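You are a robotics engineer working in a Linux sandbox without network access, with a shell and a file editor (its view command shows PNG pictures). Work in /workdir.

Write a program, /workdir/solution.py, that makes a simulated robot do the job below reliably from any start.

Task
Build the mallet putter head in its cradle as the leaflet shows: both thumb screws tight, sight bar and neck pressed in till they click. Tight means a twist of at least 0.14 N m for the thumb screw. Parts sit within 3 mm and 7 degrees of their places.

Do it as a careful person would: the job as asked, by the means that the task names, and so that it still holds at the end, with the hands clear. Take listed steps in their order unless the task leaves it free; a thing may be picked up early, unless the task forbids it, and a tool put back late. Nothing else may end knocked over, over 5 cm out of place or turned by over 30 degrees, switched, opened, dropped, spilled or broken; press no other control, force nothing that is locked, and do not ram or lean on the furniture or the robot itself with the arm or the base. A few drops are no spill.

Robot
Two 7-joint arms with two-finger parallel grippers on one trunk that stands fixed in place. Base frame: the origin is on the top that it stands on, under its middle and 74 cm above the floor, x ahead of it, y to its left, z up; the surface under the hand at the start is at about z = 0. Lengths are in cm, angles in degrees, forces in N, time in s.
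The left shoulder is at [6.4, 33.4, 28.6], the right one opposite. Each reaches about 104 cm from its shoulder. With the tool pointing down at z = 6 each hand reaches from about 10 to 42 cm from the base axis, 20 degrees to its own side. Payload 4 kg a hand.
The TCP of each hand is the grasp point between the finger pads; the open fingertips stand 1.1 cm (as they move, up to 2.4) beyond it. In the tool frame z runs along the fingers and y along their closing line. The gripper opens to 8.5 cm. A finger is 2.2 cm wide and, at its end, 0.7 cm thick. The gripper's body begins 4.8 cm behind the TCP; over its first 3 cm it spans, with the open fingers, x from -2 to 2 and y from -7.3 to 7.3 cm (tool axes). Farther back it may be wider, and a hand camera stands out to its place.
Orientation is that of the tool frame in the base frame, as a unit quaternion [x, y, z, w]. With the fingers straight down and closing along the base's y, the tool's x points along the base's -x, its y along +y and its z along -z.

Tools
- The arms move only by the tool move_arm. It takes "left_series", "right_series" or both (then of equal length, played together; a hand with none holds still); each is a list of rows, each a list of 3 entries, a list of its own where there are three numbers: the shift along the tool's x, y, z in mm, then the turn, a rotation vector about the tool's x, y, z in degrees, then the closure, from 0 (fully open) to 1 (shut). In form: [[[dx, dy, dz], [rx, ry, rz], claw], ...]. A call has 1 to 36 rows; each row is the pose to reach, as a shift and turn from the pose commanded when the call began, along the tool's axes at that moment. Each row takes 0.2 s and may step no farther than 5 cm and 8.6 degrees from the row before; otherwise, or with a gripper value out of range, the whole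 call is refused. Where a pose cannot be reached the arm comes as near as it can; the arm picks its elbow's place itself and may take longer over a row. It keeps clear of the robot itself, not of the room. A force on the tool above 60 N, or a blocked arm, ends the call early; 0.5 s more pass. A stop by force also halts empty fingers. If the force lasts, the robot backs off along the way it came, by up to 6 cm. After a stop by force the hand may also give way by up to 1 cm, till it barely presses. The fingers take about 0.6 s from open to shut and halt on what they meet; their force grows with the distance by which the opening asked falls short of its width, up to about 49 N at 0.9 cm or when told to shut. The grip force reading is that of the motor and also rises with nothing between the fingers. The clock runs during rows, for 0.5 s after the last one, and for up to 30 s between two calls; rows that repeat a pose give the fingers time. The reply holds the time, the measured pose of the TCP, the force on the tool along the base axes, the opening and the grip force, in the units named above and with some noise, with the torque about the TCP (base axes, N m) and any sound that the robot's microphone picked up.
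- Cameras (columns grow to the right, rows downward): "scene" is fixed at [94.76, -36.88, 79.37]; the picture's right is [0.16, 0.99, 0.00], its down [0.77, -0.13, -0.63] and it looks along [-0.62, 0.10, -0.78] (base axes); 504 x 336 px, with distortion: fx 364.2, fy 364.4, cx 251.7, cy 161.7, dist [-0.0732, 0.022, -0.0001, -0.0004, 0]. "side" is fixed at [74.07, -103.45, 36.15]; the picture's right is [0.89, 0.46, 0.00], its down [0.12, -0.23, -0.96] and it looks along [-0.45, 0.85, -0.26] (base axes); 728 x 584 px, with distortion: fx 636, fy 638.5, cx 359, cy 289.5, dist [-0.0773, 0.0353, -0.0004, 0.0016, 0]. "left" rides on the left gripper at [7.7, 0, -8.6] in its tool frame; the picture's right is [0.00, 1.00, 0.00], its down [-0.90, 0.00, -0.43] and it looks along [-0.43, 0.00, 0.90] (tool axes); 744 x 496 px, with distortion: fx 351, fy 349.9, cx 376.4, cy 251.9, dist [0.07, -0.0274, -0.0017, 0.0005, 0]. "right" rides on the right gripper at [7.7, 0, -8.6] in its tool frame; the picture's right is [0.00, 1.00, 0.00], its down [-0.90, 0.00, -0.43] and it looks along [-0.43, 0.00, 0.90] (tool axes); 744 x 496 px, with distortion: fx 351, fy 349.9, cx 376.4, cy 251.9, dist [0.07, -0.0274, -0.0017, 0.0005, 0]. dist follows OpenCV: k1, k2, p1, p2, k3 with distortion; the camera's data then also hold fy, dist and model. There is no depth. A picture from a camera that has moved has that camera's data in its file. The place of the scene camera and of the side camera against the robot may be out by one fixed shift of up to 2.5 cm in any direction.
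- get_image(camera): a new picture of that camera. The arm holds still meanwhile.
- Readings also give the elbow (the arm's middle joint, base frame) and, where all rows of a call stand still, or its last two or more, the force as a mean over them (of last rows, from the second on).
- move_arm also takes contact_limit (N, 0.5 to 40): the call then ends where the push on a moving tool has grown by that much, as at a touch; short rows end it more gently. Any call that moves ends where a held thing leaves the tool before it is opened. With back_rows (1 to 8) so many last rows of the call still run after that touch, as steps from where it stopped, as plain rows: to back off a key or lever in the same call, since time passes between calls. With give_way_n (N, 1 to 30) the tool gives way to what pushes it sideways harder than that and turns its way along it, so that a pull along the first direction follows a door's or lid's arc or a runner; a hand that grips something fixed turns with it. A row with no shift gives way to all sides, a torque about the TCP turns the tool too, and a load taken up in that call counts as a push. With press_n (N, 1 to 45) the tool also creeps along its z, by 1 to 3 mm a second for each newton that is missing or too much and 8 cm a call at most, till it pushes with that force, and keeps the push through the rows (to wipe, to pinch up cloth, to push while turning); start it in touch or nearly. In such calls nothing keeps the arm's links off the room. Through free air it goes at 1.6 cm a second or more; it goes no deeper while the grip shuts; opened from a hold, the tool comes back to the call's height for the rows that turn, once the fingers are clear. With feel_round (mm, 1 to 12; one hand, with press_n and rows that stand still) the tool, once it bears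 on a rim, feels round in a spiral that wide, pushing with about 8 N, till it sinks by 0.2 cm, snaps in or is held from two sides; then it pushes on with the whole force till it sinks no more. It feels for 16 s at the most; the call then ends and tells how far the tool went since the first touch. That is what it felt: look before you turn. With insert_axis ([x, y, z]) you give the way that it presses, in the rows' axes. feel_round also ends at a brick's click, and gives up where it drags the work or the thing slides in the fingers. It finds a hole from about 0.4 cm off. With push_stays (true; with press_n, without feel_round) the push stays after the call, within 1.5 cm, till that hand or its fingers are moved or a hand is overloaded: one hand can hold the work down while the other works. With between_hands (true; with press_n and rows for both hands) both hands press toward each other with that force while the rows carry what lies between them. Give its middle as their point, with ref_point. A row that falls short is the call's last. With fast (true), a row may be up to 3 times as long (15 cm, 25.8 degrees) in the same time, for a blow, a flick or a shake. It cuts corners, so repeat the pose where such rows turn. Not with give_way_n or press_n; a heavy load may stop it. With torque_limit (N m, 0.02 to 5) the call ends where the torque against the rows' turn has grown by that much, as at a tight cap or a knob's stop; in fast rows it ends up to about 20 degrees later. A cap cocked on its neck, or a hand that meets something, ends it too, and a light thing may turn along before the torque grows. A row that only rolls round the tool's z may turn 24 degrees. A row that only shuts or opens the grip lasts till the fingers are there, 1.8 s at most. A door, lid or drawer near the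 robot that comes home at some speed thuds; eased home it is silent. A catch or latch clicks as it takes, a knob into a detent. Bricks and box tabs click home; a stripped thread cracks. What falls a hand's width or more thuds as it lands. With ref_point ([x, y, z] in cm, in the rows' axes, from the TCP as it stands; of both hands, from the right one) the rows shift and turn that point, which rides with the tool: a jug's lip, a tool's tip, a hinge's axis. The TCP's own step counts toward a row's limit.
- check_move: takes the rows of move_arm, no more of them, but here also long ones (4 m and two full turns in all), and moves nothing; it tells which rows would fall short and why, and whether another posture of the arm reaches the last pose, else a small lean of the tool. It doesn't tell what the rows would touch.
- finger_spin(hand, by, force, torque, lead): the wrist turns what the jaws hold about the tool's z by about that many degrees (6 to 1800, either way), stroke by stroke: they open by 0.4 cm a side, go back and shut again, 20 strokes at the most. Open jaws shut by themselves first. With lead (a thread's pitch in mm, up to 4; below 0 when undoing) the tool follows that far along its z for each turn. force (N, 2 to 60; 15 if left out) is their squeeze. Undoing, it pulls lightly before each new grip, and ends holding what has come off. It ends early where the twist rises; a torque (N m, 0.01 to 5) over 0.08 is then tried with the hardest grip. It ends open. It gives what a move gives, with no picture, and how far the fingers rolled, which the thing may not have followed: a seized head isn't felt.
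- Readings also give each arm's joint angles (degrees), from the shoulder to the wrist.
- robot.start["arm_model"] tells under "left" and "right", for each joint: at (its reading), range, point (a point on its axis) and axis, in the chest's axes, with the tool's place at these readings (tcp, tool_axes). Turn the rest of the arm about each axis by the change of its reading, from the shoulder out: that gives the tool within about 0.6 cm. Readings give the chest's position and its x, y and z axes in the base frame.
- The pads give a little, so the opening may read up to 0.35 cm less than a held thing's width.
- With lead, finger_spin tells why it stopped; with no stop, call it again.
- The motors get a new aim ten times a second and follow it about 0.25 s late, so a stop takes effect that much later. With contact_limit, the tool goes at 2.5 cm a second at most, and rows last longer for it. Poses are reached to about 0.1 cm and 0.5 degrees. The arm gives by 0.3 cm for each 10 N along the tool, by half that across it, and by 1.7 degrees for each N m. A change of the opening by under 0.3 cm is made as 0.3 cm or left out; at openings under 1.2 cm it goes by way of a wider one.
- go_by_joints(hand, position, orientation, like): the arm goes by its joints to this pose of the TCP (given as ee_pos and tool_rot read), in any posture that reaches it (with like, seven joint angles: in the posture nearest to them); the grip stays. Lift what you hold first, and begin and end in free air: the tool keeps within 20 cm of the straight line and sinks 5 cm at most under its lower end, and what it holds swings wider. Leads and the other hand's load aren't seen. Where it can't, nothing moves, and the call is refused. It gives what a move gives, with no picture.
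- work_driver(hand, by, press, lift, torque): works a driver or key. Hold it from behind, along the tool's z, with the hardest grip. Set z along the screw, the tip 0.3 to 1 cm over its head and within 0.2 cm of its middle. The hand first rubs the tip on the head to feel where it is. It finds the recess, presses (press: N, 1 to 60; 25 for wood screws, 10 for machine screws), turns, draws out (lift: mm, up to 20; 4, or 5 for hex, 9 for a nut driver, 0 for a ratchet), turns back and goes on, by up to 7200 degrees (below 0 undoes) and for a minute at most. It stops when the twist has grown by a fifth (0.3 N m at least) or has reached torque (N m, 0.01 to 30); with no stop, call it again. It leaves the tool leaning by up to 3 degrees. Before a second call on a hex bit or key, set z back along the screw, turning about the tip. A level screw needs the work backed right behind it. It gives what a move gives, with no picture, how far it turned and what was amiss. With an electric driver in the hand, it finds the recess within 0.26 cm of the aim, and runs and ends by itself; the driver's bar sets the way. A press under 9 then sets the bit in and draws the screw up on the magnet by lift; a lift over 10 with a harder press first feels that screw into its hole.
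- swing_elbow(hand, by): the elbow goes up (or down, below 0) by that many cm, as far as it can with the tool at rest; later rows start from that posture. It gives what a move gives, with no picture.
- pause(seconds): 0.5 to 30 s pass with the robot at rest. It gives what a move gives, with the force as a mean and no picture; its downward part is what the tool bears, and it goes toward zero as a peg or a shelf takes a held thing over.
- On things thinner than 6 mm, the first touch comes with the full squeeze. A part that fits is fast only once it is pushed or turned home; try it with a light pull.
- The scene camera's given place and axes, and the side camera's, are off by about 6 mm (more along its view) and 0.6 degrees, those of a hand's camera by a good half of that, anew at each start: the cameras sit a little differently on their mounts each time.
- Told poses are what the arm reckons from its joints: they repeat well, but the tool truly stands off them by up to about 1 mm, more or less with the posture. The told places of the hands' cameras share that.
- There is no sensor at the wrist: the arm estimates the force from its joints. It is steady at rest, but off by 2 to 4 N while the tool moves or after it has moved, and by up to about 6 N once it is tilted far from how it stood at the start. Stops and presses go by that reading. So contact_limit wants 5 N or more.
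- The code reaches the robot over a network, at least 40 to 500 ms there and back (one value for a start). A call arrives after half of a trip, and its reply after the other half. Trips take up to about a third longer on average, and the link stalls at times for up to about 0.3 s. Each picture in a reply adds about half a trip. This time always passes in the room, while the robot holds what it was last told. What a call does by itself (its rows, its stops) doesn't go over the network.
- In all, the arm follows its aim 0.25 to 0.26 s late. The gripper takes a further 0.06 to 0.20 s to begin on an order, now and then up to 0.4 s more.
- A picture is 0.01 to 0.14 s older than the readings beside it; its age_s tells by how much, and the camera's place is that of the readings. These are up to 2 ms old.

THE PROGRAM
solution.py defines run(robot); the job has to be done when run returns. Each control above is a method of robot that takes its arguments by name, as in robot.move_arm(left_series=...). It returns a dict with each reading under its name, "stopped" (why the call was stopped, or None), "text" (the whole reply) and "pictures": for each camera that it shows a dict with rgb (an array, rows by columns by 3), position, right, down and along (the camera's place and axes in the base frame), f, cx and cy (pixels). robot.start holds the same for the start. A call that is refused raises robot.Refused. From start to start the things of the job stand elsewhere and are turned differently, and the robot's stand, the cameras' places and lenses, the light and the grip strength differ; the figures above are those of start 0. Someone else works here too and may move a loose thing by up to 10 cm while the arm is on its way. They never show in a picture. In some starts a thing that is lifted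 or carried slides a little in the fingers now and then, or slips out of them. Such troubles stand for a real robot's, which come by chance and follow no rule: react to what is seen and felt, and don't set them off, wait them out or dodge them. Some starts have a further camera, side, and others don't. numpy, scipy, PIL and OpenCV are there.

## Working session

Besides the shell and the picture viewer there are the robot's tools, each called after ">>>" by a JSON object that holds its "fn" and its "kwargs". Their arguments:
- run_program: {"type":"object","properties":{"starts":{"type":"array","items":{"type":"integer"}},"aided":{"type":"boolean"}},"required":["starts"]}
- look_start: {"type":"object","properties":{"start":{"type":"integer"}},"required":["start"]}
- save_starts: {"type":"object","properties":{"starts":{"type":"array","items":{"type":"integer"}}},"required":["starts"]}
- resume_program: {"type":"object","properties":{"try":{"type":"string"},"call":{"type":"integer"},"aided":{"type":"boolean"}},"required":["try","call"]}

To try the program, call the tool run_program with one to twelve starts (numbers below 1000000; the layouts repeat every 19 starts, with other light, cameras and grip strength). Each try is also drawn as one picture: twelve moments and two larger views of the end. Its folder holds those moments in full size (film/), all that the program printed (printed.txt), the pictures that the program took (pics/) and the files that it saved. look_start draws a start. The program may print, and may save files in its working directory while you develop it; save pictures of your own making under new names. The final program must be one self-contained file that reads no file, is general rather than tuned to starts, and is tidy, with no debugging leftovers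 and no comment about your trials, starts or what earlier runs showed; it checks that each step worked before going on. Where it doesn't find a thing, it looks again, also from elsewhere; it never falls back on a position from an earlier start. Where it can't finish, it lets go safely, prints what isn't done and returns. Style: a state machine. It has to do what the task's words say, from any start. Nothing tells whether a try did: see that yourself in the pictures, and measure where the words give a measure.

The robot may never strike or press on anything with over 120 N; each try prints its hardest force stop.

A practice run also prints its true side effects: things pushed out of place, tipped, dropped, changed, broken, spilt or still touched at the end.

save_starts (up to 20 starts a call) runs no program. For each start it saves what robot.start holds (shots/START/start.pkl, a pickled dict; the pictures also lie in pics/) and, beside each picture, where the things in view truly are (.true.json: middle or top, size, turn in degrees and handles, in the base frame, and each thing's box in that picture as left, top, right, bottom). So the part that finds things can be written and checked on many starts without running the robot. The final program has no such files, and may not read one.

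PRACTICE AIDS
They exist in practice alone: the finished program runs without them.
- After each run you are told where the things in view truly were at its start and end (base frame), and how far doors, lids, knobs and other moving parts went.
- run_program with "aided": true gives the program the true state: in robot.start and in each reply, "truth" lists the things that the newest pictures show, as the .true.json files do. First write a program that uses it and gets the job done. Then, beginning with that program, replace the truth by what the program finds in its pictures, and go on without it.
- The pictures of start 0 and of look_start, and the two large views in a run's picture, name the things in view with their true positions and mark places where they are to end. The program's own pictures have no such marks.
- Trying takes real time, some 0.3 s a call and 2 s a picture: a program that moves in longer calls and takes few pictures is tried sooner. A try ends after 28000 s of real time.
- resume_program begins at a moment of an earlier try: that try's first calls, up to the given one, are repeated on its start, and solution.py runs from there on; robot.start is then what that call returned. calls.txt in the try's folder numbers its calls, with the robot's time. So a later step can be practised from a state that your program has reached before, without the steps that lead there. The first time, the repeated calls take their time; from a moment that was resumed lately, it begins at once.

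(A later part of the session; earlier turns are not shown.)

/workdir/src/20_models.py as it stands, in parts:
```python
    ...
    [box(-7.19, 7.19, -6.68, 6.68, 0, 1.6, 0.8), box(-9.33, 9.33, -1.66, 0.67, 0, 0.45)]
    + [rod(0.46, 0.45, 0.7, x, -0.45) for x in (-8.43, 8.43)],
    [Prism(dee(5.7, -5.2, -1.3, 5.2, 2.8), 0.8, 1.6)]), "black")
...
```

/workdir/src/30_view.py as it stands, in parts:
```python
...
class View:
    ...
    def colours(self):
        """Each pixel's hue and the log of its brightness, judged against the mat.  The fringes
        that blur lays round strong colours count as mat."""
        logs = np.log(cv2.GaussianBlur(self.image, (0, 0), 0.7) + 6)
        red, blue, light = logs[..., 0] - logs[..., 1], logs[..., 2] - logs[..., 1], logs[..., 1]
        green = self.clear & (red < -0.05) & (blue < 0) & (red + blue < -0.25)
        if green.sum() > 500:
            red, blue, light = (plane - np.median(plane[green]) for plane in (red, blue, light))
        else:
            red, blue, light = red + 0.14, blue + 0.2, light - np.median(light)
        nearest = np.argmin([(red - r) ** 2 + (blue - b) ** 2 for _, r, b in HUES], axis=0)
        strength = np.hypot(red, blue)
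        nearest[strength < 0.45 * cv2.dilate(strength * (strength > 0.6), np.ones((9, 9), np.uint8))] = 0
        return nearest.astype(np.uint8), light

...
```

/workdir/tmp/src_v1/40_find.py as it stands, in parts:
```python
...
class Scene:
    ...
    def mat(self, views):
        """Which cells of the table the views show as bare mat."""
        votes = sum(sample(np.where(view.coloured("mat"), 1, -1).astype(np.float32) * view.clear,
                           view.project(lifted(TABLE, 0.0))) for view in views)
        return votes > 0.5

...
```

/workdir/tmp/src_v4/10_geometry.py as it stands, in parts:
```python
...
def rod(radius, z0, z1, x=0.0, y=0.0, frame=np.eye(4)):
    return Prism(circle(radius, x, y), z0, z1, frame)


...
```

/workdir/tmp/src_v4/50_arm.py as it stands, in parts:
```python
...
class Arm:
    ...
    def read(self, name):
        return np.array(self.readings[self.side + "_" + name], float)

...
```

View /workdir/tmp/x.png

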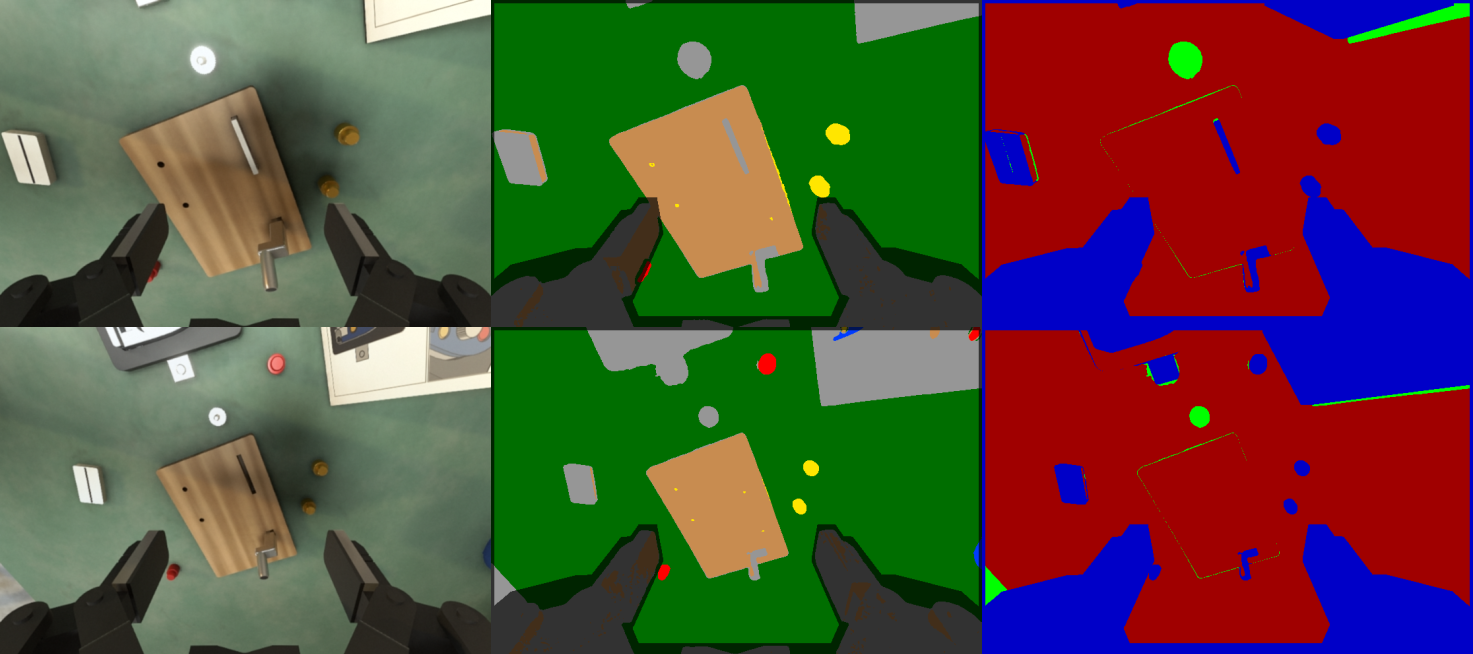

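```bash
cd /workdir && export OMP_NUM_THREADS=1 OPENBLAS_NUM_THREADS=1 && python3 - <<'E'
def edit(p,*pairs):
    s=open(p).read()
    for a,b in pairs:
        assert s.count(a)==1,(p,a,s.count(a)); s=s.replace(a,b)
    open(p,'w').write(s)
edit('src/30_view.py',('''        that blur lays round strong colours count as mat."""''','''        that blur lays round strong colours count as mat, and the veil round glaring spots is taken off."""'''),
('''        nearest = np.argmin([(red - r)''','''        glaring = (self.image.min(-1) > 225).astype(np.float32)
        veil = cv2.GaussianBlur(glaring, (0, 0), 7) * (1 - glaring)
        red, blue = red - 0.16 * veil, blue - 0.2 * veil
        nearest = np.argmin([(red - r)'''))
edit('src/20_models.py',('rod(0.46, 0.45, 0.7, x, -0.45)','rod(0.46, 0.45, 0.8, x, -0.45)'))
E
python3 dev/x3.py 012_start24:99:SCREW 012_start24:69:SCREW | cut -c1-420;  ./dev/e5.sh 009_start23 010_start30 011_start27 012_start22 012_start24 012_start26 && bash dev/d1.sh
```

```text
012_start24:99:SCREW [39.7, -22.3, 1.0] 180 *t179 z1.03 d0.1 0.81/0.82 n66 m1.28 | t57 z0.80 d0.4 0.46/0.89 n70 m1.06 | t0 z1.02 d0.2 0.76/0.90 n48 m1.20 | t57 z0.80 d0.6 0.45/0.85 n69 m1.04 | t57 z0.80 d0.4 0.46/0.87 n69 m1.05 | t57 z0.80 d0.4 0.49/0.83 n72 m1.09 | t90 z0.99 d0.3 0.29/0.54 n83 m0.78 | t8 z0.98 d0.3 0.72/0.87 n60 m1.25
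012_start24:69:SCREW [39.7, -22.3, 1.0] 180 *t179 z1.03 d0.1 0.78/0.79 n89 m1.37 | t57 z0.80 d0.5 0.32/0.80 n69 m0.89 | t0 z1.02 d0.1 0.52/0.87 n58 m1.09 | t57 z0.80 d0.5 0.35/0.84 n70 m0.93 | t57 z0.80 d0.5 0.32/0.73 n72 m0.88 | t57 z0.80 d0.5 0.33/0.73 n72 m0.88 | t89 z0.99 d0.4 0.18/0.50 n88 m0.60 | t7 z0.98 d0.3 0.48/0.89 n59 m1.07
009_start23 
011_start27 #14 FALSE I 0.40/0.51 s12 | #14 FALSE S 0.45/0.46 s12 | #30 FALSE S 0.39/0.53 s17 | #343 FALSE Wb 0.44/0.58 s13 | #428 Wb d0.4 t97/90 0.70/0.92
012_start24 
bad 5 of 131 B e0.86 c0.95 s0.90/0.88 I e0.82 c0.89 s0.86/0.78 Wb e0.66 c0.89 s0.76/0.66 S e0.89 c0.82 s0.86/0.56 Sb e0.87 c0.88 s0.89/0.83 Wr e0.70 c0.91 s0.80/0.66 C e0.74 c0.89 s0.81/0.77 N e0.63 c0.72 s0.66/0.54
010_start30 #82 Wb d0.4 t0/0 0.72/0.69 | #98 Wb d0.5 t0/0 0.62/0.65
012_start22 #407 Sb d0.1 t19/28 0.92/0.87
012_start26 #214 FALSE I 0.68/0.64 s8 | #233 FALSE I 0.77/0.40 s14 | #249 FALSE I 0.44/0.51 s13 | #261 FALSE I 0.73/0.67 s13 | #265 FALSE I 0.87/0.63 s13 | #269 I d24.4 t0/27 0.91/0.56
bad 9 of 74 B e0.83 c0.95 s0.89/0.87 I e0.93 c0.90 s0.81/0.77 Wb e0.68 c0.87 s0.75/0.61 N e0.67 c0.91 s0.76/0.71 Wr e0.71 c0.89 s0.80/0.69 S e0.80 c0.79 s0.78/0.57 C e0.81 c0.96 s0.88/0.87 Sb e0.88 c0.88 s0.87/0.87
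19 cal 1s find 4s MISSING [] []
20 cal 1s find 4s MISSING [] ['N 0.85/0.43 d0.1 t90/90']
21 cal 1s find 5s MISSING [] []
22 cal 1s find 5s MISSING [] []
23 cal 1s find 4s MISSING [] []
24 cal 1s find 5s MISSING [] []
26 cal 1s find 4s MISSING ['sight bar'] []
27 cal 1s find 4s MISSING [] ['!!Wb 0.60/0.53 d0.4 t0/90']
30 cal 1s find 4s MISSING [] ['!!Wb 0.42/0.50 d0.4 t90/0']
31 cal 1s find 4s MISSING [] ['Wb 0.49/0.66 d0.2 t89/90']
```

```bash
cd /workdir && ls && wc -l src/*.py dev/hook.py && cat build.sh && ls runs
```

```text
build.sh
dev
pics
runs
shots
solution.py
src
start0
tmp
    19 src/00_head.py
   216 src/10_geometry.py
    71 src/15_hand.py
   198 src/20_models.py
   279 src/30_view.py
   448 src/40_find.py
   217 src/50_arm.py
    59 src/55_scene.py
   292 src/60_plan.py
   101 src/65_rig.py
   468 src/70_job.py
    93 dev/hook.py
  2461 total
#!/bin/bash
# ./build.sh            final program; ./build.sh dev [extra files]  with logging hook
cd /workdir
if [ "$1" = dev ]; then shift; cat src/*.py "$@" dev/hook.py > solution.py; else cat src/*.py > solution.py; fi
python3 -m py_compile solution.py && wc -l solution.py; rm -rf __pycache__
002_start5
003_start2
005_start1
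006_start5
006_start6
007_start5
007_start6
008_start19
008_start20
008_start21
008_start22
008_start23
008_start24
008_start26
008_start27
008_start30
008_start31
009_start23
009_start30
010_start22
010_start23
010_start30
011_start23
011_start27
011_start30
012_start22
012_start24
012_start26
012_start27
012_start30
```

```bash
cd /workdir && cat src/00_head.py src/10_geometry.py src/15_hand.py src/20_models.py
```

```text
"""Builds the mallet putter head in its cradle.

Lengths are in cm, angles in degrees, forces in N.  A pose is a 4 x 4 matrix.  The frames of the
cradle and of all parts have x along the putter's face, y towards its back and z up, with z = 0
at the underside.

Every thing is known as a solid model.  It is found in the pictures of the hand cameras by its
colours and then measured by its edges.  Grips and ways are planned against these models, and a
state machine works through the steps of the leaflet, checking each before it goes on.
"""
import functools
import itertools

import cv2
import numpy as np
from scipy.optimize import linprog
from scipy.sparse.csgraph import dijkstra
from scipy.spatial.transform import Rotation


# ------------------------------------------------------------------------------------------------
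# Poses and solids
# ------------------------------------------------------------------------------------------------

UP = np.array([0.0, 0.0, 1.0])


def unit(v):
    v = np.asarray(v, float)
    return v / np.maximum(np.linalg.norm(v, axis=-1, keepdims=True), 1e-9)


def cross(a, b):
    return a[..., [1, 2, 0]] * b[..., [2, 0, 1]] - a[..., [2, 0, 1]] * b[..., [1, 2, 0]]


def pose_of(rotation, place):
    pose = np.eye(4)
    pose[:3, :3], pose[:3, 3] = rotation, place
    return pose


def shift(x=0.0, y=0.0, z=0.0):
    return pose_of(np.eye(3), (x, y, z))


def turn(x=0.0, y=0.0, z=0.0):
    return pose_of(cv2.Rodrigues(np.radians([x, y, z]))[0], (0, 0, 0))


def inverse(pose):
    return pose_of(pose[:3, :3].T, -pose[:3, :3].T @ pose[:3, 3])


def apply(pose, points):
    return np.asarray(points, float) @ pose[:3, :3].T + pose[:3, 3]


def rotation_vector(rotation):
    skew = rotation[[2, 0, 1], [1, 2, 0]] - rotation[[1, 2, 0], [2, 0, 1]]
    sine, cosine = np.linalg.norm(skew) / 2, (np.trace(rotation) - 1) / 2
    if cosine < -0.99:
        return Rotation.from_matrix(rotation).as_rotvec(degrees=True)
    return np.degrees(np.arctan2(sine, cosine)) * skew / max(2 * sine, 1e-12)


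def difference(a, b):
    """Distance and angle between two poses."""
    return (np.linalg.norm(a[:3, 3] - b[:3, 3]),
            np.linalg.norm(rotation_vector(a[:3, :3].T @ b[:3, :3])))


def between(a, b, share):
    rotation = a @ turn(*share * rotation_vector(a[:3, :3].T @ b[:3, :3]))
    return pose_of(rotation[:3, :3], a[:3, 3] + share * (b[:3, 3] - a[:3, 3]))


def mean_pose(poses):
    poses = np.array(poses)
    return pose_of(Rotation.from_matrix(poses[:, :3, :3]).mean().as_matrix(), poses[:, :3, 3].mean(0))


def angle_between(a, b):
    return np.degrees(np.arccos(np.clip(unit(a) @ unit(b), -1, 1)))


def tilt_of(pose):
    return angle_between(pose[:3, 2], UP)


def yaw_of(pose):
    return np.degrees(np.arctan2(pose[1, 0], pose[0, 0]))


def flat(x, y, z, yaw):
    return shift(x, y, z) @ turn(z=yaw)


def swung(pose, axis, target):
    """The pose, turned the shortest way about its origin till that axis of it lies along target."""
    normal = cross(pose[:3, axis], unit(target))
    rotation = turn(*unit(normal) * angle_between(pose[:3, axis], target))
    return pose_of(rotation[:3, :3] @ pose[:3, :3], pose[:3, 3])


def circle(radius, x=0.0, y=0.0, sides=28):
    angles = np.arange(sides) * 2 * np.pi / sides
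    return radius * 1.003 * np.c_[np.cos(angles), np.sin(angles)] + (x, y)


def rectangle(x0, x1, y0, y1, radius=0.0):
    arc = np.radians([11, 34, 56, 79] if radius else [45])
    centres = ((x1 - radius, y1 - radius), (x0 + radius, y1 - radius),
               (x0 + radius, y0 + radius), (x1 - radius, y0 + radius))
    return np.vstack([centre + 1.018 * radius * np.c_[np.cos(arc + k * np.pi / 2),
                                                      np.sin(arc + k * np.pi / 2)]
                      for k, centre in enumerate(np.array(centres))])


def dee(half, front, waist, back, power):
    """A straight front, straight sides up to the waist, and a superellipse for the back."""
    angles = np.linspace(0, np.pi, 27)
    x, y = np.cos(angles), np.sin(angles)
    radius = (np.abs(x) ** power + np.abs(y) ** power) ** (-1 / power)
    curve = np.c_[half * radius * x, waist + (back - waist) * radius * y]
    return np.vstack([[half, front], curve, [-half, front]])


class Prism:
    """A convex outline (anticlockwise), drawn out from low to high along the z of a frame."""

    def __init__(self, outline, low, high, frame=np.eye(4)):
        self.outline, self.low, self.high, self.frame = np.array(outline, float), low, high, frame
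        sides = unit(np.roll(self.outline, -1, 0) - self.outline)
        self.outward = np.c_[sides[:, 1], -sides[:, 0], np.zeros(len(sides))]
        self.normals = np.vstack([self.outward, -UP, UP]) @ frame[:3, :3].T
        self.offsets = (np.r_[(self.outward[:, :2] * self.outline).sum(1), -low, high]
                        + self.normals @ frame[:3, 3])
        self.corners = apply(frame, [(x, y, z) for z in (low, high) for x, y in self.outline])

    def distance(self, points, faces=slice(None)):
        """Signed, and never more than the true distance."""
        return (points @ self.normals[faces].T - self.offsets[faces]).max(-1)

    def span(self, points, rays):
        """Where rays from the points enter and leave."""
        rate = rays @ self.normals.T
        rate[np.abs(rate) < 1e-9] = 1e-9
        steps = (self.offsets - points @ self.normals.T) / rate
        return np.where(rate < 0, steps, -np.inf).max(1), np.where(rate > 0, steps, np.inf).min(1)

    def edge_samples(self, step):
        """Points on all edges, each with its tangent and the normals of the two faces there."""
        ends = np.vstack([self.outline, self.outline[:1]])
        run = np.r_[0, np.cumsum(np.linalg.norm(np.diff(ends, axis=0), axis=1))]
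        count = max(int(run[-1] / step), 12)
        along = (np.arange(count) + 0.5) * run[-1] / count
        ring = np.c_[np.interp(along, run, ends[:, 0]), np.interp(along, run, ends[:, 1])]
        outward = self.outward[np.searchsorted(run, along) - 1]
        rows = [np.c_[ring, np.full(count, z), cross(UP, outward), outward, np.tile(face, (count, 1))]
                for z, face in ((self.low, -UP), (self.high, UP))]
        count = max(int((self.high - self.low) / step), 2)
        for z in self.low + (np.arange(count) + 0.5) * (self.high - self.low) / count:
            rows.append(np.c_[self.outline, np.tile([z, 0, 0, 1], (len(self.outline), 1)),
                              self.outward, np.roll(self.outward, 1, 0)])
        samples = np.vstack(rows).reshape(-1, 4, 3) @ self.frame[:3, :3].T
        samples[:, 0] += self.frame[:3, 3]
        return samples


def box(x0, x1, y0, y1, z0, z1, radius=0.0, frame=np.eye(4)):
    return Prism(rectangle(x0, x1, y0, y1, radius), z0, z1, frame)


def rod(radius, z0, z1, x=0.0, y=0.0, frame=np.eye(4)):
    return Prism(circle(radius, x, y), z0, z1, frame)


class Solid:
    """Prisms put together, with others cut out of them from above; from z = 0, right through."""

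    def __init__(self, add, cut=(), step=0.25):
        self.add, self.cut, self.step = list(add), list(cut), step
        self.corners = np.vstack([prism.corners for prism in self.add])
        self.centre = (self.corners.min(0) + self.corners.max(0)) / 2
        self.radius = np.linalg.norm(self.corners - self.centre, axis=1).max()
        self._edges = None

    def distance(self, points):
        distance = np.min([prism.distance(points) for prism in self.add], axis=0)
        for prism in self.cut:
            distance = np.maximum(distance, -prism.distance(points, slice(-1 if prism.low else -2)))
        return distance

    def edges(self):
        """Samples of the edges that are left in the solid, and which of them are creases."""
        if self._edges is None:
            samples = np.vstack([prism.edge_samples(self.step) for prism in self.add + self.cut])
            point, tangent, first, second = samples.transpose(1, 0, 2)
            crease = (first * second).sum(1) < 0.8
            across = cross(tangent, first)
            inside = sum(self.distance(point + 0.01 * a * first + 0.01 * b * across) < 0
                         for a in (-1, 1) for b in (-1, 1))
            rim = unit(first + second) * 0.01
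            skin = (self.distance(point + rim) > 0) & (self.distance(point - rim) < 0)
            keep = np.where(crease, inside % 2 == 1, skin)
            self._edges = samples[keep], crease[keep]
        return self._edges

    def hit(self, points, rays):
        """How far rays go from the points till they are in the solid (inf if they miss it)."""
        adds = [prism.span(points, rays) for prism in self.add]
        cuts = [prism.span(points, rays) for prism in self.cut]
        steps = np.array([enter for enter, _ in adds] + [leave for _, leave in cuts])
        steps = np.clip(steps, 0, 1e6) + 0.02
        solid = np.any([(steps > enter) & (steps < leave) for enter, leave in adds], axis=0)
        for enter, leave in cuts:
            solid &= (steps < enter - 0.01) | (steps > leave)
        return np.where(solid, steps - 0.02, np.inf).min(0)

    def hides(self, points, eye):
        rays = eye - points
        lengths = np.linalg.norm(rays, axis=1)
        rays = rays / lengths[:, None]
        return self.hit(points + 0.05 * rays, rays) < lengths

    def visible_edges(self, eye):
        """Points and tangents of the creases and outlines that show from the eye."""
        samples, crease = self.edges()
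        point, tangent, first, second = samples.transpose(1, 0, 2)
        outline = ((eye - point) * first).sum(1) * ((eye - point) * second).sum(1) < 0
        point, tangent = point[crease | outline], tangent[crease | outline]
        seen = ~self.hides(point, eye)
        return point[seen], tangent[seen]



# ------------------------------------------------------------------------------------------------
# The hand, in the tool frame
# ------------------------------------------------------------------------------------------------

FULL_OPENING = 8.5
WRIST = 31.0
DOWN = turn(y=180)
MOUNT = pose_of(np.array([[0, -0.9021, -0.4315], [1, 0, 0], [0, -0.4315, 0.9021]]), (7.66, 0, -8.63))
HAND_BALLS = np.array([(0, 0, -8.8, 4.1), (0, 0, -12, 4.2), (0, 0, -16, 4.3), (0, 0, -20, 4.5),
                       (0, 0, -24, 4.5), (0, 0, -28, 4.8), (0, 0, -WRIST, 5.2),
                       (0, 2.6, -6.8, 2.2), (0, -2.6, -6.8, 2.2), (0, 0, -6.8, 2.2),
                       (-4.3, 0, -9.7, 2.3), (-4.3, 0, -11.4, 2.3), (8.2, 0, -10.2, 2.6),
                       (5.6, 3, -15.7, 2.6), (5.6, -3, -15.7, 2.6), (5.6, 0, -15.7, 2.6)])


def tip_reach(opening):
    """How far the fingertips stand beyond the TCP."""
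    return np.sqrt(5.75 ** 2 - (opening / 2 - 0.55) ** 2) - 3.3


def lean_of(tools):
    """How far tools lean from straight down."""
    return np.degrees(np.arccos(np.clip(-tools[..., 2, 2], -1, 1)))


def finger_prisms(opening):
    """Pad, its backing, knuckle, inner and outer link of both fingers."""
    y, z = opening / 2, tip_reach(opening)
    outlines = (([(y, z - 3.75), (y + 0.7, z - 3.75), (y + 0.7, z), (y, z)], 1.1),
                ([(y + 0.7, z - 3.8), (y + 1.4, z - 3.8), (y + 1.35, z - 0.65), (y + 0.7, z - 0.6)], 0.8),
                ([(y + 0.1, z - 5.4), (y + 3.2, z - 5.6), (y + 3.1, z - 4.4), (y + 1.4, z - 3.7),
                  (y + 0.1, z - 3.7)], 1.4),
                ([(0.6, -7.6), (1.6, -8.4), (y + 1.3, z - 4.9), (y + 0.1, z - 4.1)], 1.95),
                ([(0.4 * y + 3.4, z - 10.6), (0.4 * y + 5.4, z - 10.6), (y + 3.2, z - 5.0),
                  (y + 1.9, z - 5.0)], 1.4))
    return [Prism(outline, -half, half, turn(z=side) @ turn(y=90) @ turn(z=90))
            for side in (0, 180) for outline, half in outlines]


def open_pads():
    """The pads of the open hand as its camera sees them: rubber on a plate, with round corners."""
    y, z = FULL_OPENING / 2, tip_reach(FULL_OPENING)
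    outline = np.vstack([[(1.1, 3.73 - z), (-1.1, 3.73 - z)], rectangle(-1.1, 1.1, -z, 3, 0.51)[8:]])
    return Solid([Prism(outline, y + inner, y + outer, turn(z=side) @ turn(x=-90))
                  for side in (0, 180) for inner, outer in ((0, 0.105), (0.125, 0.655))])


PADS = open_pads()


@functools.lru_cache(maxsize=None)
def hand_balls(opening):
    """Balls (x, y, z, radius) that cover the hand; mere points near the fingertips."""
    y, z = opening / 2, tip_reach(opening)
    balls = [(x, y + out, z - back, 0) for x in np.linspace(-1.1, 1.1, 5)
             for out, back in ((0, 0), (0.7, 0), (0, 0.7), (0, 1.5), (0, 2.6), (0, 3.7))]
    balls += [(x, y + 0.7, z - back, 0) for x in (-1.1, 1.1) for back in (0.7, 1.5, 2.6)]
    balls += [(x, y + 1.35, z - back, 0) for x in (-0.75, 0, 0.75) for back in (0.65, 1.5, 2.6)]
    balls += [(x, y + out, z - 4.8, 1.0) for x in (-0.8, 0.8) for out in (1.0, 2.3)]
    balls += [(0, y + 2.2, z - 6.3, 1.5), (0, 0.6 * y + 3.5, z - 8.6, 1.7)]
    balls = np.array(balls)
    return np.vstack([HAND_BALLS, balls, balls * (1, -1, 1, 1)])


def carried(poses, balls):
    """The balls as they lie at each of the poses."""
    poses = np.asarray(poses).reshape(-1, 4, 4)
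    centres = balls[:, :3] @ poses[:, :3, :3].transpose(0, 2, 1) + poses[:, None, :3, 3]
    return np.concatenate([centres, np.broadcast_to(balls[:, 3:], centres.shape[:2] + (1,))], -1)


# ------------------------------------------------------------------------------------------------
# The things of the job
# ------------------------------------------------------------------------------------------------

class Pinch:
    """Where the pads may meet a part.  point: the middle between the two patches that they may
    touch; patch: half its width and height; axis: that of the part along which the jaws shut;
    width: that of the part there."""

    def __init__(self, point, patch, axis, width, cost=0.0):
        facing = {"x": turn(z=90), "y": turn(), "z": turn(x=90)}[axis]
        self.frame, self.patch = shift(*point) @ facing, patch
        self.width, self.cost = width, cost


class Kind:
    """A sort of thing.  colour: of the faces that point up.  rests: how it can lie on a flat top,
    the usual way first; it may be put down in the first few (stands).  spins: the turns that
    leave it looking the same.  sink: how deep the fingers set it into its seat."""

    def __init__(self, name, solid, colour, rests=(np.eye(4),), spins=(0,), pinches=(), sink=0.0,
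                 stands=1):
        self.name, self.solid, self.colour = name, solid, colour
        self.pinches, self.sink, self.stands = pinches, sink, stands
        self.spins = np.array([turn(z=spin) for spin in spins])
        self.round, self.grey = len(spins) > 4, colour in ("steel", "white")
        self.rests = []
        for rest in rests:
            corners, centre = apply(rest, solid.corners), apply(rest, solid.centre)
            self.rests.append(shift(-centre[0], -centre[1], -corners[:, 2].min()) @ rest)
        points = solid.edges()[0][:, 0]
        points = points[np.unique(np.round(points / 0.6), axis=0, return_index=True)[1]]
        self.balls = np.c_[points, np.zeros(len(points))]
        self.size = np.ptp(apply(self.rests[0], solid.corners), axis=0)

    def yaws(self, rest, step):
        """The turns worth telling apart when it lies like this."""
        if abs(rest[2, 2]) < 0.99:
            return range(0, 360, step)
        return [0] if self.round else range(0, 360 // len(self.spins), step)

    def alike(self, pose, model):
        """Of the poses that look like the pose, the one that is turned most like the model."""
        if self.round:
            turned = swung(model, 2, pose[:3, 2])
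            return pose_of(turned[:3, :3], pose[:3, 3])
        return min(pose @ self.spins, key=lambda other: difference(other, model)[1])

    def mismatch(self, pose, model):
        """Distance and angle between two poses, as far as they show."""
        middle = shift(*self.solid.centre)
        return difference(self.alike(pose, model) @ middle, model @ middle)


FRONT_POCKETS = ((-4.1, -1.8), (4.1, -1.8))
REAR_POCKETS = ((-3.1, 2.8), (3.1, 2.8))
SCREW_HOLES = ((-3.3, 0.5), (3.3, 0.5))
SOCKET = (4.0, -3.7)
BLOCK_SOCKET = (4.5, 3.9)
BLOCK_SLOT = (-5.0, 4.05)
BLOCK_HOLES = ((-6.0, -4.15), (-1.0, -4.15))
ALL_ROUND = range(0, 360, 15)


def keyed_square(half, x=0.0, y=0.0):
    return np.array([(1, -1), (1, 1), (-0.35, 1), (-1, 0.35), (-1, -1)]) * half + (x, y)


def weight_kind(name, colour):
    return Kind(name, Solid([rod(0.9, 0, 1.35), rod(0.61, 1.35, 2.15)], step=0.18), colour,
                (np.eye(4), turn(y=90), turn(y=180)), ALL_ROUND,
                [Pinch((0, 0, 1.8), (0.05, 0.35), "y", 1.22),
                 Pinch((0, 0, 0.9), (0.05, 0.45), "y", 1.8),
                 Pinch((0, 0, 1.075), (0.4, 0.4), "z", 2.15, 1.0)], sink=1.4, stands=2)


CRADLE = Kind("cradle", Solid(
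    [box(-7.19, 7.19, -6.68, 6.68, 0, 1.6, 0.8), box(-9.33, 9.33, -1.66, 0.67, 0, 0.45)]
    + [rod(0.46, 0.45, 0.8, x, -0.45) for x in (-8.43, 8.43)],
    [Prism(dee(5.7, -5.2, -1.3, 5.2, 2.8), 0.8, 1.6)]), "black")

LEAFLET = Kind("leaflet", Solid(
    [Prism([(-9.65, 0), (9.65, 0), (4.2, 26.5)], -21, 21, turn(y=90) @ turn(z=90))], step=1.0), "white")

BLOCK = Kind("parts block", Solid(
    [box(-9.5, 9.5, -6.5, 6.5, 0, 1.4, 0.3)],
    [box(-0.57, 0.57, -0.57, 0.57, 0.2, 1.4, frame=shift(*BLOCK_SOCKET)),
     box(-2.78, 2.78, -0.29, 0.29, 0.2, 1.4, frame=shift(*BLOCK_SLOT))]
    + [rod(0.33, 0.2, 1.4, *place) for place in BLOCK_HOLES]), "wood")

REST = Kind("crown rest", Solid(
    [box(-6.2, 6.2, 3.1, 4.1, 0, 1), box(-6.2, 6.2, -4.1, -3.1, 0, 1), box(-0.5, 0.5, -3.5, 3.5, 0, 0.6)]),
    "wood", spins=(0, 180))

BODY = Kind("mallet body", Solid(
    [Prism(dee(5.6, -4.42, -1.3, 5.1, 2.8), 0, 1.8), box(-5.6, 5.6, -5.1, -4.42, 0, 2.6, 0.2)],
    [box(-2.77, 2.77, -4.95, -4.39, 0.4, 2.6), box(-2.42, 2.42, -5.1, -4.95, 0.4, 2.6),
     box(-2.3, 2.3, -6, -3.5, 1.82, 3),
     box(-1.2, 1.2, -1.9, 2.7, 0.4, 1.8, 0.3), Prism(keyed_square(0.55, *SOCKET), 0.4, 1.8)]
    + [rod(0.95, 0.4, 1.8, *place) for place in FRONT_POCKETS + REAR_POCKETS]
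    + [rod(0.325, 0.5, 1.8, *place) for place in SCREW_HOLES]), "steel",
    pinches=[Pinch((x, -0.2, 1.2), (1, 0.6), "x", 4.4) for x in (-3.4, 3.4)], sink=0.8)

CROWN = Kind("crown plate", Solid(
    [Prism(dee(5.6, -4.32, -1.3, 5.08, 2.8), 0, 0.8)],
    [box(-1.51, 1.51, -2.21, 3.01, 0, 0.8, 0.15), box(3.41, 4.6, -4.4, -3.1, 0, 0.8)]
    + [rod(0.75, 0, 0.8, *place) for place in FRONT_POCKETS + REAR_POCKETS]
    + [rod(0.38, 0, 0.8, *place) for place in SCREW_HOLES]), "blue",
    pinches=[Pinch((x, -0.5, 0.45), (1, 0.35), "x", 4.09) for x in (-3.555, 3.555)]
    + [Pinch((0, 4.045, 0.45), (1, 0.35), "y", 2.07, 1.0)])

INSERT = Kind("face insert", Solid(
    [Prism([(2.7, 2.2), (-2.7, 2.2), *rectangle(-2.7, 2.7, 0, 2.2, 0.12)[8:]], -0.24, 0.24, turn(x=90))],
    step=0.1), "white", (np.eye(4), turn(x=90)), (0, 180),
    [Pinch((0, 0, 1.8), (1, 0.4), "y", 0.48), Pinch((0, 0, 1.7), (0.24, 0.5), "x", 5.4, 1.0)], sink=1.4)

BRASS = weight_kind("brass weight", "brass")

RED = weight_kind("red weight", "red")

SCREW = Kind("thumb screw", Solid([rod(0.3, 0, 1.1), rod(0.99, 1.1, 2.05)], step=0.18), "steel",
             (np.eye(4), turn(y=90), turn(y=180), turn(y=57.5)), ALL_ROUND,
             [Pinch((0, 0, 1.6), (0.05, 0.45), "y", 2.0), Pinch((0, 0, 0.55), (0.05, 0.5), "y", 0.6, 0.3)],
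             sink=0.8, stands=2)

BAR = Kind("sight bar", Solid([box(-1.45, 1.45, -2.55, 2.55, 0, 1, 0.1)],
                              [box(-0.1, 0.1, -2.42, 2.42, 0.97, 1)], step=0.18), "white",
           (np.eye(4), turn(y=90), turn(y=180)), (0, 180),
           [Pinch((0, 0, 0.6), (1, 0.4), "x", 2.9), Pinch((0, 0, 0.6), (1, 0.4), "y", 5.1)],
           sink=0.4, stands=2)

HOSEL = shift(-0.09, -1.31, 5.0) @ turn(y=20)
NECK = Kind("putter neck", Solid(
    [Prism(keyed_square(0.5), 0, 1.8), box(-0.66, 0.66, -0.67, 0.67, 1.8, 4.8),
     box(-0.66, 0.66, -1.97, 0.67, 4.23, 5.21), rod(0.6, 0, 3.1, frame=HOSEL)],
    [rod(0.46, 3.07, 3.1, frame=HOSEL)], step=0.18), "steel",
    (turn(y=-90), turn(x=-90), turn(y=81)),
    pinches=[Pinch((0, -0.65, 4.7), (0.64, 0.5), "y", 2.7),
             Pinch((0, 0, 4.5), (0.6, 0.7), "x", 1.4, 1.0),
             Pinch((0, 0, 2.9), (0.6, 1.0), "y", 1.4, 0.7),
             Pinch((0.64, -1.31, 7.0), (0.1, 0.8), "y", 1.22, 2.0)], sink=1.8)

STOCK = {CRADLE: 1, BLOCK: 1, BODY: 1, CROWN: 1, REST: 1, BRASS: 2, RED: 2, BAR: 1, NECK: 1, SCREW: 2,
         INSERT: 1}
CARRIERS = [CRADLE, BLOCK, BODY, CROWN, REST]
LIKELY, CLEAR, SURE = 0.42, 0.57, 0.66
FIRM = (0.5, 0.5, 0.02, 0.02, 0.02, 12)
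SHAKY = (0.3, 0.3, 0.03, 6, 6, 8)
LOOSE = (0.5, 0.5, 0.5, 8, 8, 12)

POLE = Solid([rod(4.9, 0, 8), box(-12, 7.5, -3.3, 3.3, 7.5, 11.5),
              rod(2.4, 0, 120, frame=shift(0.5, 0, 10) @ turn(y=-16))])


class Thing:
    """matches: how well the points on its edges agreed with the pictures; colour: how well that did.
    scale: their pixels to the cm.  spread: how freely it was fitted; FIRM where it lies flat on
    something, SHAKY in a hole, and LOOSE otherwise."""

    def __init__(self, kind, pose, spread=FIRM):
        self.kind, self.solid, self.pose, self.spread = kind, kind.solid, pose, spread
        self.matches, self.colour, self.scale = np.zeros(1), 0.0, 0.0
        self.seated = self.held = False

    def adopt(self, reading):
        self.pose, self.spread = reading.pose, reading.spread
        self.matches, self.colour, self.scale = reading.matches, reading.colour, reading.scale

    @property
    def centre(self):
        return apply(self.pose, self.solid.centre)

    @property
    def edges(self):
        return self.matches.mean()

    @property
    def score(self):
        return np.sqrt(self.edges * max(self.colour, 0.0))

    @property
    def usual(self):
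        """Whether it lies the usual way up."""
        return angle_between(self.pose[2, :3], self.kind.rests[0][2, :3]) < 35

    @property
    def merit(self):
        """For choosing between readings of one picture: how many edges it explains, how well edges
        and colour agree, and a doubt about unusual ways of lying that are seen from afar."""
        doubt = 0 if self.usual else 0.6 / max(self.scale, 1)
        return np.log(np.maximum([len(self.matches), self.edges, self.colour], 0.05)) @ (0.35, 0.45, 0.25) - doubt

    def overlaps(self, other, margin=-0.2):
        return any(a.solid.distance(apply(inverse(a.pose), points)).min() < margin
                   for a, b in ((self, other), (other, self))
                   for points in [np.vstack([b.centre, apply(b.pose, b.kind.balls[:, :3])])])
```

```bash
cd /workdir && cat src/30_view.py
```

```text
# ------------------------------------------------------------------------------------------------
# Pictures, and measuring by edges
# ------------------------------------------------------------------------------------------------

HUES = (("green", 0, 0), ("grey", 0.13, 0.14), ("grey", 0.18, 0.07), ("grey", 0.08, 0.2),
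        ("tan", 0.34, -0.15), ("tan", 0.27, -0.06), ("yellow", 0.35, -0.68), ("yellow", 0.25, -0.45),
        ("yellow", 0.12, -0.3), ("red", 0.65, 0.05), ("red", 1.2, 0.05), ("blue", -0.15, 0.58),
        ("blue", 0, 0.38))
COLOURS = {"mat": (["green"], -9, 9), "black": (["grey"], -9, 0.2), "steel": (["grey"], -9, 9),
           "white": (["grey"], -0.45, 9), "wood": (["tan"], -9, 9), "brass": (["yellow", "tan"], -9, 9),
           "red": (["red"], -9, 9), "blue": (["blue"], -9, 9), "print": (["grey", "blue"], -9, 9)}
GLOBE = unit([way for way in itertools.product((-1, 0, 1), repeat=3) if any(way)])


def sample(image, pixels):
    pixels = np.asarray(pixels, np.float32)
    count = pixels.size // 2
    grid = np.zeros((count // 1024 + 1, 1024, 2), np.float32)
    grid.reshape(-1, 2)[:count] = pixels.reshape(-1, 2)
    values = cv2.remap(image, grid, None, cv2.INTER_LINEAR, borderMode=cv2.BORDER_REPLICATE)
    return values.reshape((-1,) + image.shape[2:])[:count].reshape(pixels.shape[:-1] + image.shape[2:])


class Lens:
    """Where a hand's camera is told to sit on the tool, and how it truly sits off that."""

    def __init__(self):
        self.mount, self.error = MOUNT, np.eye(4)


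class View:
    """A picture of a hand's camera, the tool's pose as read before it, and balls round the arms."""

    def __init__(self, picture, lens, reading, opening, blinds):
        self.rgb, self.lens = np.asarray(picture["rgb"]), lens
        self.reading, self.opening, self.blinds = reading, opening, blinds
        axes = np.array([picture["right"], picture["down"], picture["along"]], float).T
        self.told = pose_of(Rotation.from_matrix(axes).as_matrix(), picture["position"])
        self.focal = np.array([picture["f"], picture.get("fy", picture["f"])], float)
        self.middle = np.array([picture["cx"], picture["cy"]], float)
        self.distortion = np.array(picture.get("dist", np.zeros(5)), float)
        self.image = cv2.GaussianBlur(self.rgb.astype(np.float32), (0, 0), 0.7)

    def clear(self):
        """The pixels that the robot does not hide."""
        hidden = np.ones(self.rgb.shape[:2], np.uint8)
        hidden[2:-14, 2:-2] = 0
        for prism in finger_prisms(self.opening):
            self.paint(hidden, apply(self.tool, prism.corners))
        for prism in POLE.add:
            self.paint(hidden, prism.corners)
        for ball in self.blinds:
            self.paint(hidden, ball[:3] + ball[3] * GLOBE)
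        return cv2.dilate(hidden, np.ones((7, 7), np.uint8)) == 0

    def colours(self):
        """Each pixel's hue and the log of its brightness, judged against the mat.  The fringes
        that blur lays round strong colours count as mat, and the veil round glaring spots is taken off."""
        logs = np.log(cv2.GaussianBlur(self.image, (0, 0), 0.7) + 6)
        red, blue, light = logs[..., 0] - logs[..., 1], logs[..., 2] - logs[..., 1], logs[..., 1]
        green = self.clear & (red < -0.05) & (blue < 0) & (red + blue < -0.25)
        if green.sum() > 500:
            red, blue, light = (plane - np.median(plane[green]) for plane in (red, blue, light))
        else:
            red, blue, light = red + 0.14, blue + 0.2, light - np.median(light)
        glaring = (self.image.min(-1) > 225).astype(np.float32)
        veil = cv2.GaussianBlur(glaring, (0, 0), 7) * (1 - glaring)
        red, blue = red - 0.16 * veil, blue - 0.2 * veil
        nearest = np.argmin([(red - r) ** 2 + (blue - b) ** 2 for _, r, b in HUES], axis=0)
        strength = np.hypot(red, blue)
        nearest[strength < 0.45 * cv2.dilate(strength * (strength > 0.6), np.ones((9, 9), np.uint8))] = 0
        return nearest.astype(np.uint8), light

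    def coloured(self, colour):
        hues, darkest, lightest = COLOURS[colour]
        nearest, light = self.colours
        return np.array([name in hues for name, _, _ in HUES])[nearest] & (light > darkest) & (light < lightest)

    @property
    def tool(self):
        return self.told @ inverse(self.lens.mount)

    @property
    def pose(self):
        return self.told @ self.lens.error

    @property
    def eye(self):
        return self.pose[:3, 3]

    def project(self, points):
        local = apply(inverse(self.pose), points)
        plane = np.clip(local[..., :2] / np.maximum(local[..., 2:], 0.5), -1.5, 1.5)
        x, y = plane[..., 0], plane[..., 1]
        square = np.minimum(x * x + y * y, 2.2)
        k1, k2, p1, p2, k3 = self.distortion
        gain = 1 + square * (k1 + square * (k2 + square * k3))
        bent = np.stack([x * gain + 2 * p1 * x * y + p2 * (square + 2 * x * x),
                         y * gain + p1 * (square + 2 * y * y) + 2 * p2 * x * y], -1)
        return np.where(local[..., 2:] > 0.5, bent * self.focal + self.middle, -1000.0)

    def rays(self, pixels):
        plane = (np.asarray(pixels, float).reshape(-1, 1, 2) - self.middle) / self.focal
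        plane = cv2.undistortPoints(plane, np.eye(3), self.distortion)[:, 0]
        return unit(np.c_[plane, np.ones(len(plane))] @ self.pose[:3, :3].T)

    def on_plane(self, pixels, height):
        rays = self.rays(pixels)
        return self.eye + rays * ((height - self.eye[2]) / np.minimum(rays[:, 2], -0.05))[:, None]

    def scale(self, point):
        """Pixels to the cm at a point."""
        return self.focal[0] / max(apply(inverse(self.pose), point)[2], 1.0)

    def shows(self, pixels):
        column, row = np.moveaxis(np.rint(pixels).astype(int), -1, 0)
        rows, columns = self.clear.shape
        return self.clear[np.clip(row, 0, rows - 1), np.clip(column, 0, columns - 1)]

    def share_shown(self, thing):
        return self.shows(self.project(apply(thing.pose, thing.kind.balls[:, :3]))).mean()

    def paint(self, mask, corners, value=1):
        """Fills in the picture of a convex body."""
        corners = corners[apply(inverse(self.pose), corners)[:, 2] > 0.5]
        if len(corners) > 16:
            pixels = self.project(corners)
        elif len(corners) > 2:
            shares = np.linspace(0, 1, 5)[:, None, None, None]
            pixels = self.project(shares * corners + (1 - shares) * corners[:, None]).reshape(-1, 2)
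        else:
            return
        hull = cv2.convexHull(np.rint(pixels * 16).astype(np.int32))
        cv2.fillConvexPoly(mask, hull, value, shift=4)

    def silhouette(self, solid, pose):
        mask = np.zeros(self.rgb.shape[:2], np.uint8)
        for prism in solid.add:
            self.paint(mask, apply(pose, prism.corners))
        for prism in solid.cut:
            if not prism.low:
                self.paint(mask, apply(pose, prism.corners[len(prism.outline):]), 0)
        return mask

    def hidden(self, points, things):
        hidden = np.zeros(len(points), bool)
        for thing in things:
            back = inverse(thing.pose)
            if not hidden.all():
                hidden[~hidden] = thing.solid.hides(apply(back, points[~hidden]), apply(back, self.eye))
        return hidden

    def model_edges(self, solid, pose, others=()):
        """The edges that should show: points of the solid, their pixels, and normals there."""
        points, tangents = solid.visible_edges(apply(inverse(pose), self.eye))
        world = apply(pose, points)
        pixels = self.project(world)
        along = self.project(world + 0.02 * tangents @ pose[:3, :3].T) - pixels
        seen = pixels[:, 1] < len(self.rgb) - 4 if solid is PADS else self.shows(pixels)
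        seen &= np.linalg.norm(along, axis=1) > 0.05
        seen[seen] = ~self.hidden(world[seen], others)
        along = unit(along[seen])
        return points[seen], pixels[seen], np.c_[along[:, 1], -along[:, 0]]

    def find_edges(self, pixels, normals, reach):
        """The offset to the likeliest edge along each normal, and the strength of that edge."""
        steps = np.arange(-reach - 1.5, reach + 1.51, 0.5)
        line = pixels[:, None] + steps[:, None] * normals[:, None]
        along = normals[:, None, ::-1] * (-1.2, 1.2)
        profile = sum(sample(self.image, line + side * along) for side in (-1, 0, 1)) / 3
        change = profile[:, 2:] - profile[:, :-2]
        grey = change.mean(-1, keepdims=True)
        slope = np.linalg.norm(grey + 2.5 * (change - grey), axis=-1)
        slope /= np.sqrt(profile[:, 1:-1].mean((1, 2))[:, None] / 100 + 0.15)
        left, middle, right = slope[:, :-2], slope[:, 1:-1], slope[:, 2:]
        offsets = steps[2:-2]
        merit = np.where((middle >= left) & (middle > right), middle / (middle + 25), 0)
        best = np.argmax(merit * np.exp(-0.7 * (offsets / reach) ** 2), axis=1)
        rows = np.arange(len(pixels))
        left, middle, right = left[rows, best], middle[rows, best], right[rows, best]
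        fine = 0.25 * (right - left) / np.maximum(2 * middle - left - right, 1e-6)
        return offsets[best] + np.clip(fine, -0.25, 0.25), np.where(merit[rows, best] > 0, middle, 0)

    def match_edges(self, pixels, normals, slack=1.0):
        """From 0 to 1, how clearly the picture has an edge within slack of each pixel."""
        offsets, strength = self.find_edges(pixels, normals, 2 * slack)
        return edge_trust(strength) / (1 + (offsets / slack) ** 4)

    def bears_out(self, thing, others):
        """How well the picture shows the edges of a thing, above all those that the others lack."""
        _, pixels, normals = self.model_edges(thing.solid, thing.pose, others)
        known = np.vstack([self.model_edges(other.solid, other.pose)[1] for other in others])
        weights = 0.1 + (np.linalg.norm(pixels[:, None] - known, axis=-1).min(1, initial=9) > 3)
        return self.match_edges(pixels, normals) @ weights / (weights.sum() + 0.1)


def edge_trust(strength):
    return np.clip((strength - 3) / 12, 0, 1)


def fit_edges(things, views, spread, reaches, others=(), axes=np.eye(3), lens=None):
    """Moves the things as one body till their edges lie on those of the pictures, and gives for
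    each point on these edges how well it then agrees, from 0 to 1.

    spread: how far they may be off along and about the axes.  reaches: how far (pixels) edges are
    sought in each round.  others: things that may hide them.  With a lens, its error is found as
    well, from the things and from the pads of the open hand.
    """
    stiffness = 1 / np.r_[spread, [0.4] * 3 + [0.5] * 3 if lens else [1e-6] * 6] ** 2
    moved = np.zeros(12)
    for reach in reaches:
        found = []
        for view, thing in itertools.product(views, things + [None] * bool(lens)):
            points, pixels, normals = view.model_edges(PADS, view.tool) if thing is None else view.model_edges(
                thing.solid, thing.pose, [other for other in (*things, *others) if other is not thing])
            if len(points) > 3:
                offsets, strength = view.find_edges(pixels, normals, reach)
                found.append((view, thing, points, pixels + offsets[:, None] * normals, normals,
                              edge_trust(strength)))
        if not found:
            return np.zeros(1)
        trust = np.concatenate([entry[-1] for entry in found])
        for width in (0.6 * reach, 0.4 * reach, 0.25 * reach):
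            centre = things[0].centre if things else np.zeros(3)
            rows, gaps = [], []
            for view, thing, points, targets, normals, _ in found:
                world, camera = apply(thing.pose if thing else view.tool, points), view.pose
                local = apply(inverse(camera), world)
                slope = normals * view.focal / local[:, 2:]
                slope = np.c_[slope, -(slope * local[:, :2]).sum(1) / local[:, 2]]
                push = slope @ camera[:3, :3].T * bool(thing)
                rows.append(np.c_[push @ axes, np.radians(cross(world - centre, push)) @ axes,
                                  -slope, -np.radians(cross(local, slope))])
                gaps.append(((targets - view.project(world)) * normals).sum(1))
            rows, gaps = np.vstack(rows), np.concatenate(gaps)
            weights = trust / (1 + (gaps / width) ** 2) ** 2 / (2 * width) ** 2
            step = np.linalg.solve(rows.T @ (rows * weights[:, None]) + np.diag(stiffness),
                                   rows.T @ (weights * gaps) - stiffness * moved)
            moved += step
            motion = shift(*centre + axes @ step[:3]) @ turn(*axes @ step[3:6]) @ shift(*-centre)
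            for thing in things:
                thing.pose = motion @ thing.pose
            if lens:
                lens.error = lens.error @ shift(*step[6:9]) @ turn(*step[9:])
    return trust / (1 + gaps ** 4)


def reaches_for(error, scale):
    """Rounds of an edge fit that may start so many cm off, at so many pixels to the cm."""
    return np.r_[np.geomspace(max(error * scale, 3), 2, 4), 2]


def climb(rate, low, high, scatter):
    """The numbers between low and high that rate best, by a random search that narrows down."""
    generator = np.random.default_rng(0)
    guesses = generator.uniform(low, high, (6000, len(low)))
    for share in (1.0, 0.5, 0.25):
        best = guesses[np.argsort(-rate(guesses))[:60]]
        guesses = np.repeat(best, 25, 0) + share * generator.normal(0, scatter, (1500, len(low)))
    return guesses[np.argmax(rate(guesses))]


def calibrate_by_pads(views):
    """Finds the error of a lens from where it shows the pads of the open hand."""
    view, lens = views[0], views[0].lens
    lens.mount, lens.error = mean_pose([inverse(each.reading) @ each.told for each in views]), np.eye(4)
    grey = cv2.GaussianBlur(np.log(np.mean([each.image for each in views], (0, 3)) + 6), (0, 0), 1.5)
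    slopes = np.dstack(np.gradient(grey)[::-1])
    points, _, normals = view.model_edges(PADS, view.tool)

    def rate(offsets):
        pixels = view.project(apply(view.tool, points) - (offsets @ view.told[:3, :3].T)[:, None])
        return np.sqrt(np.abs((sample(slopes, pixels) * normals).sum(-1))).sum(-1)

    lens.error = shift(*climb(rate, (-1, -1, -1.5), (1, 1, 1.5), (0.06, 0.06, 0.12)))
    fit_edges([], views, [1] * 6, (5, 3, 2, 2), lens=lens)
```

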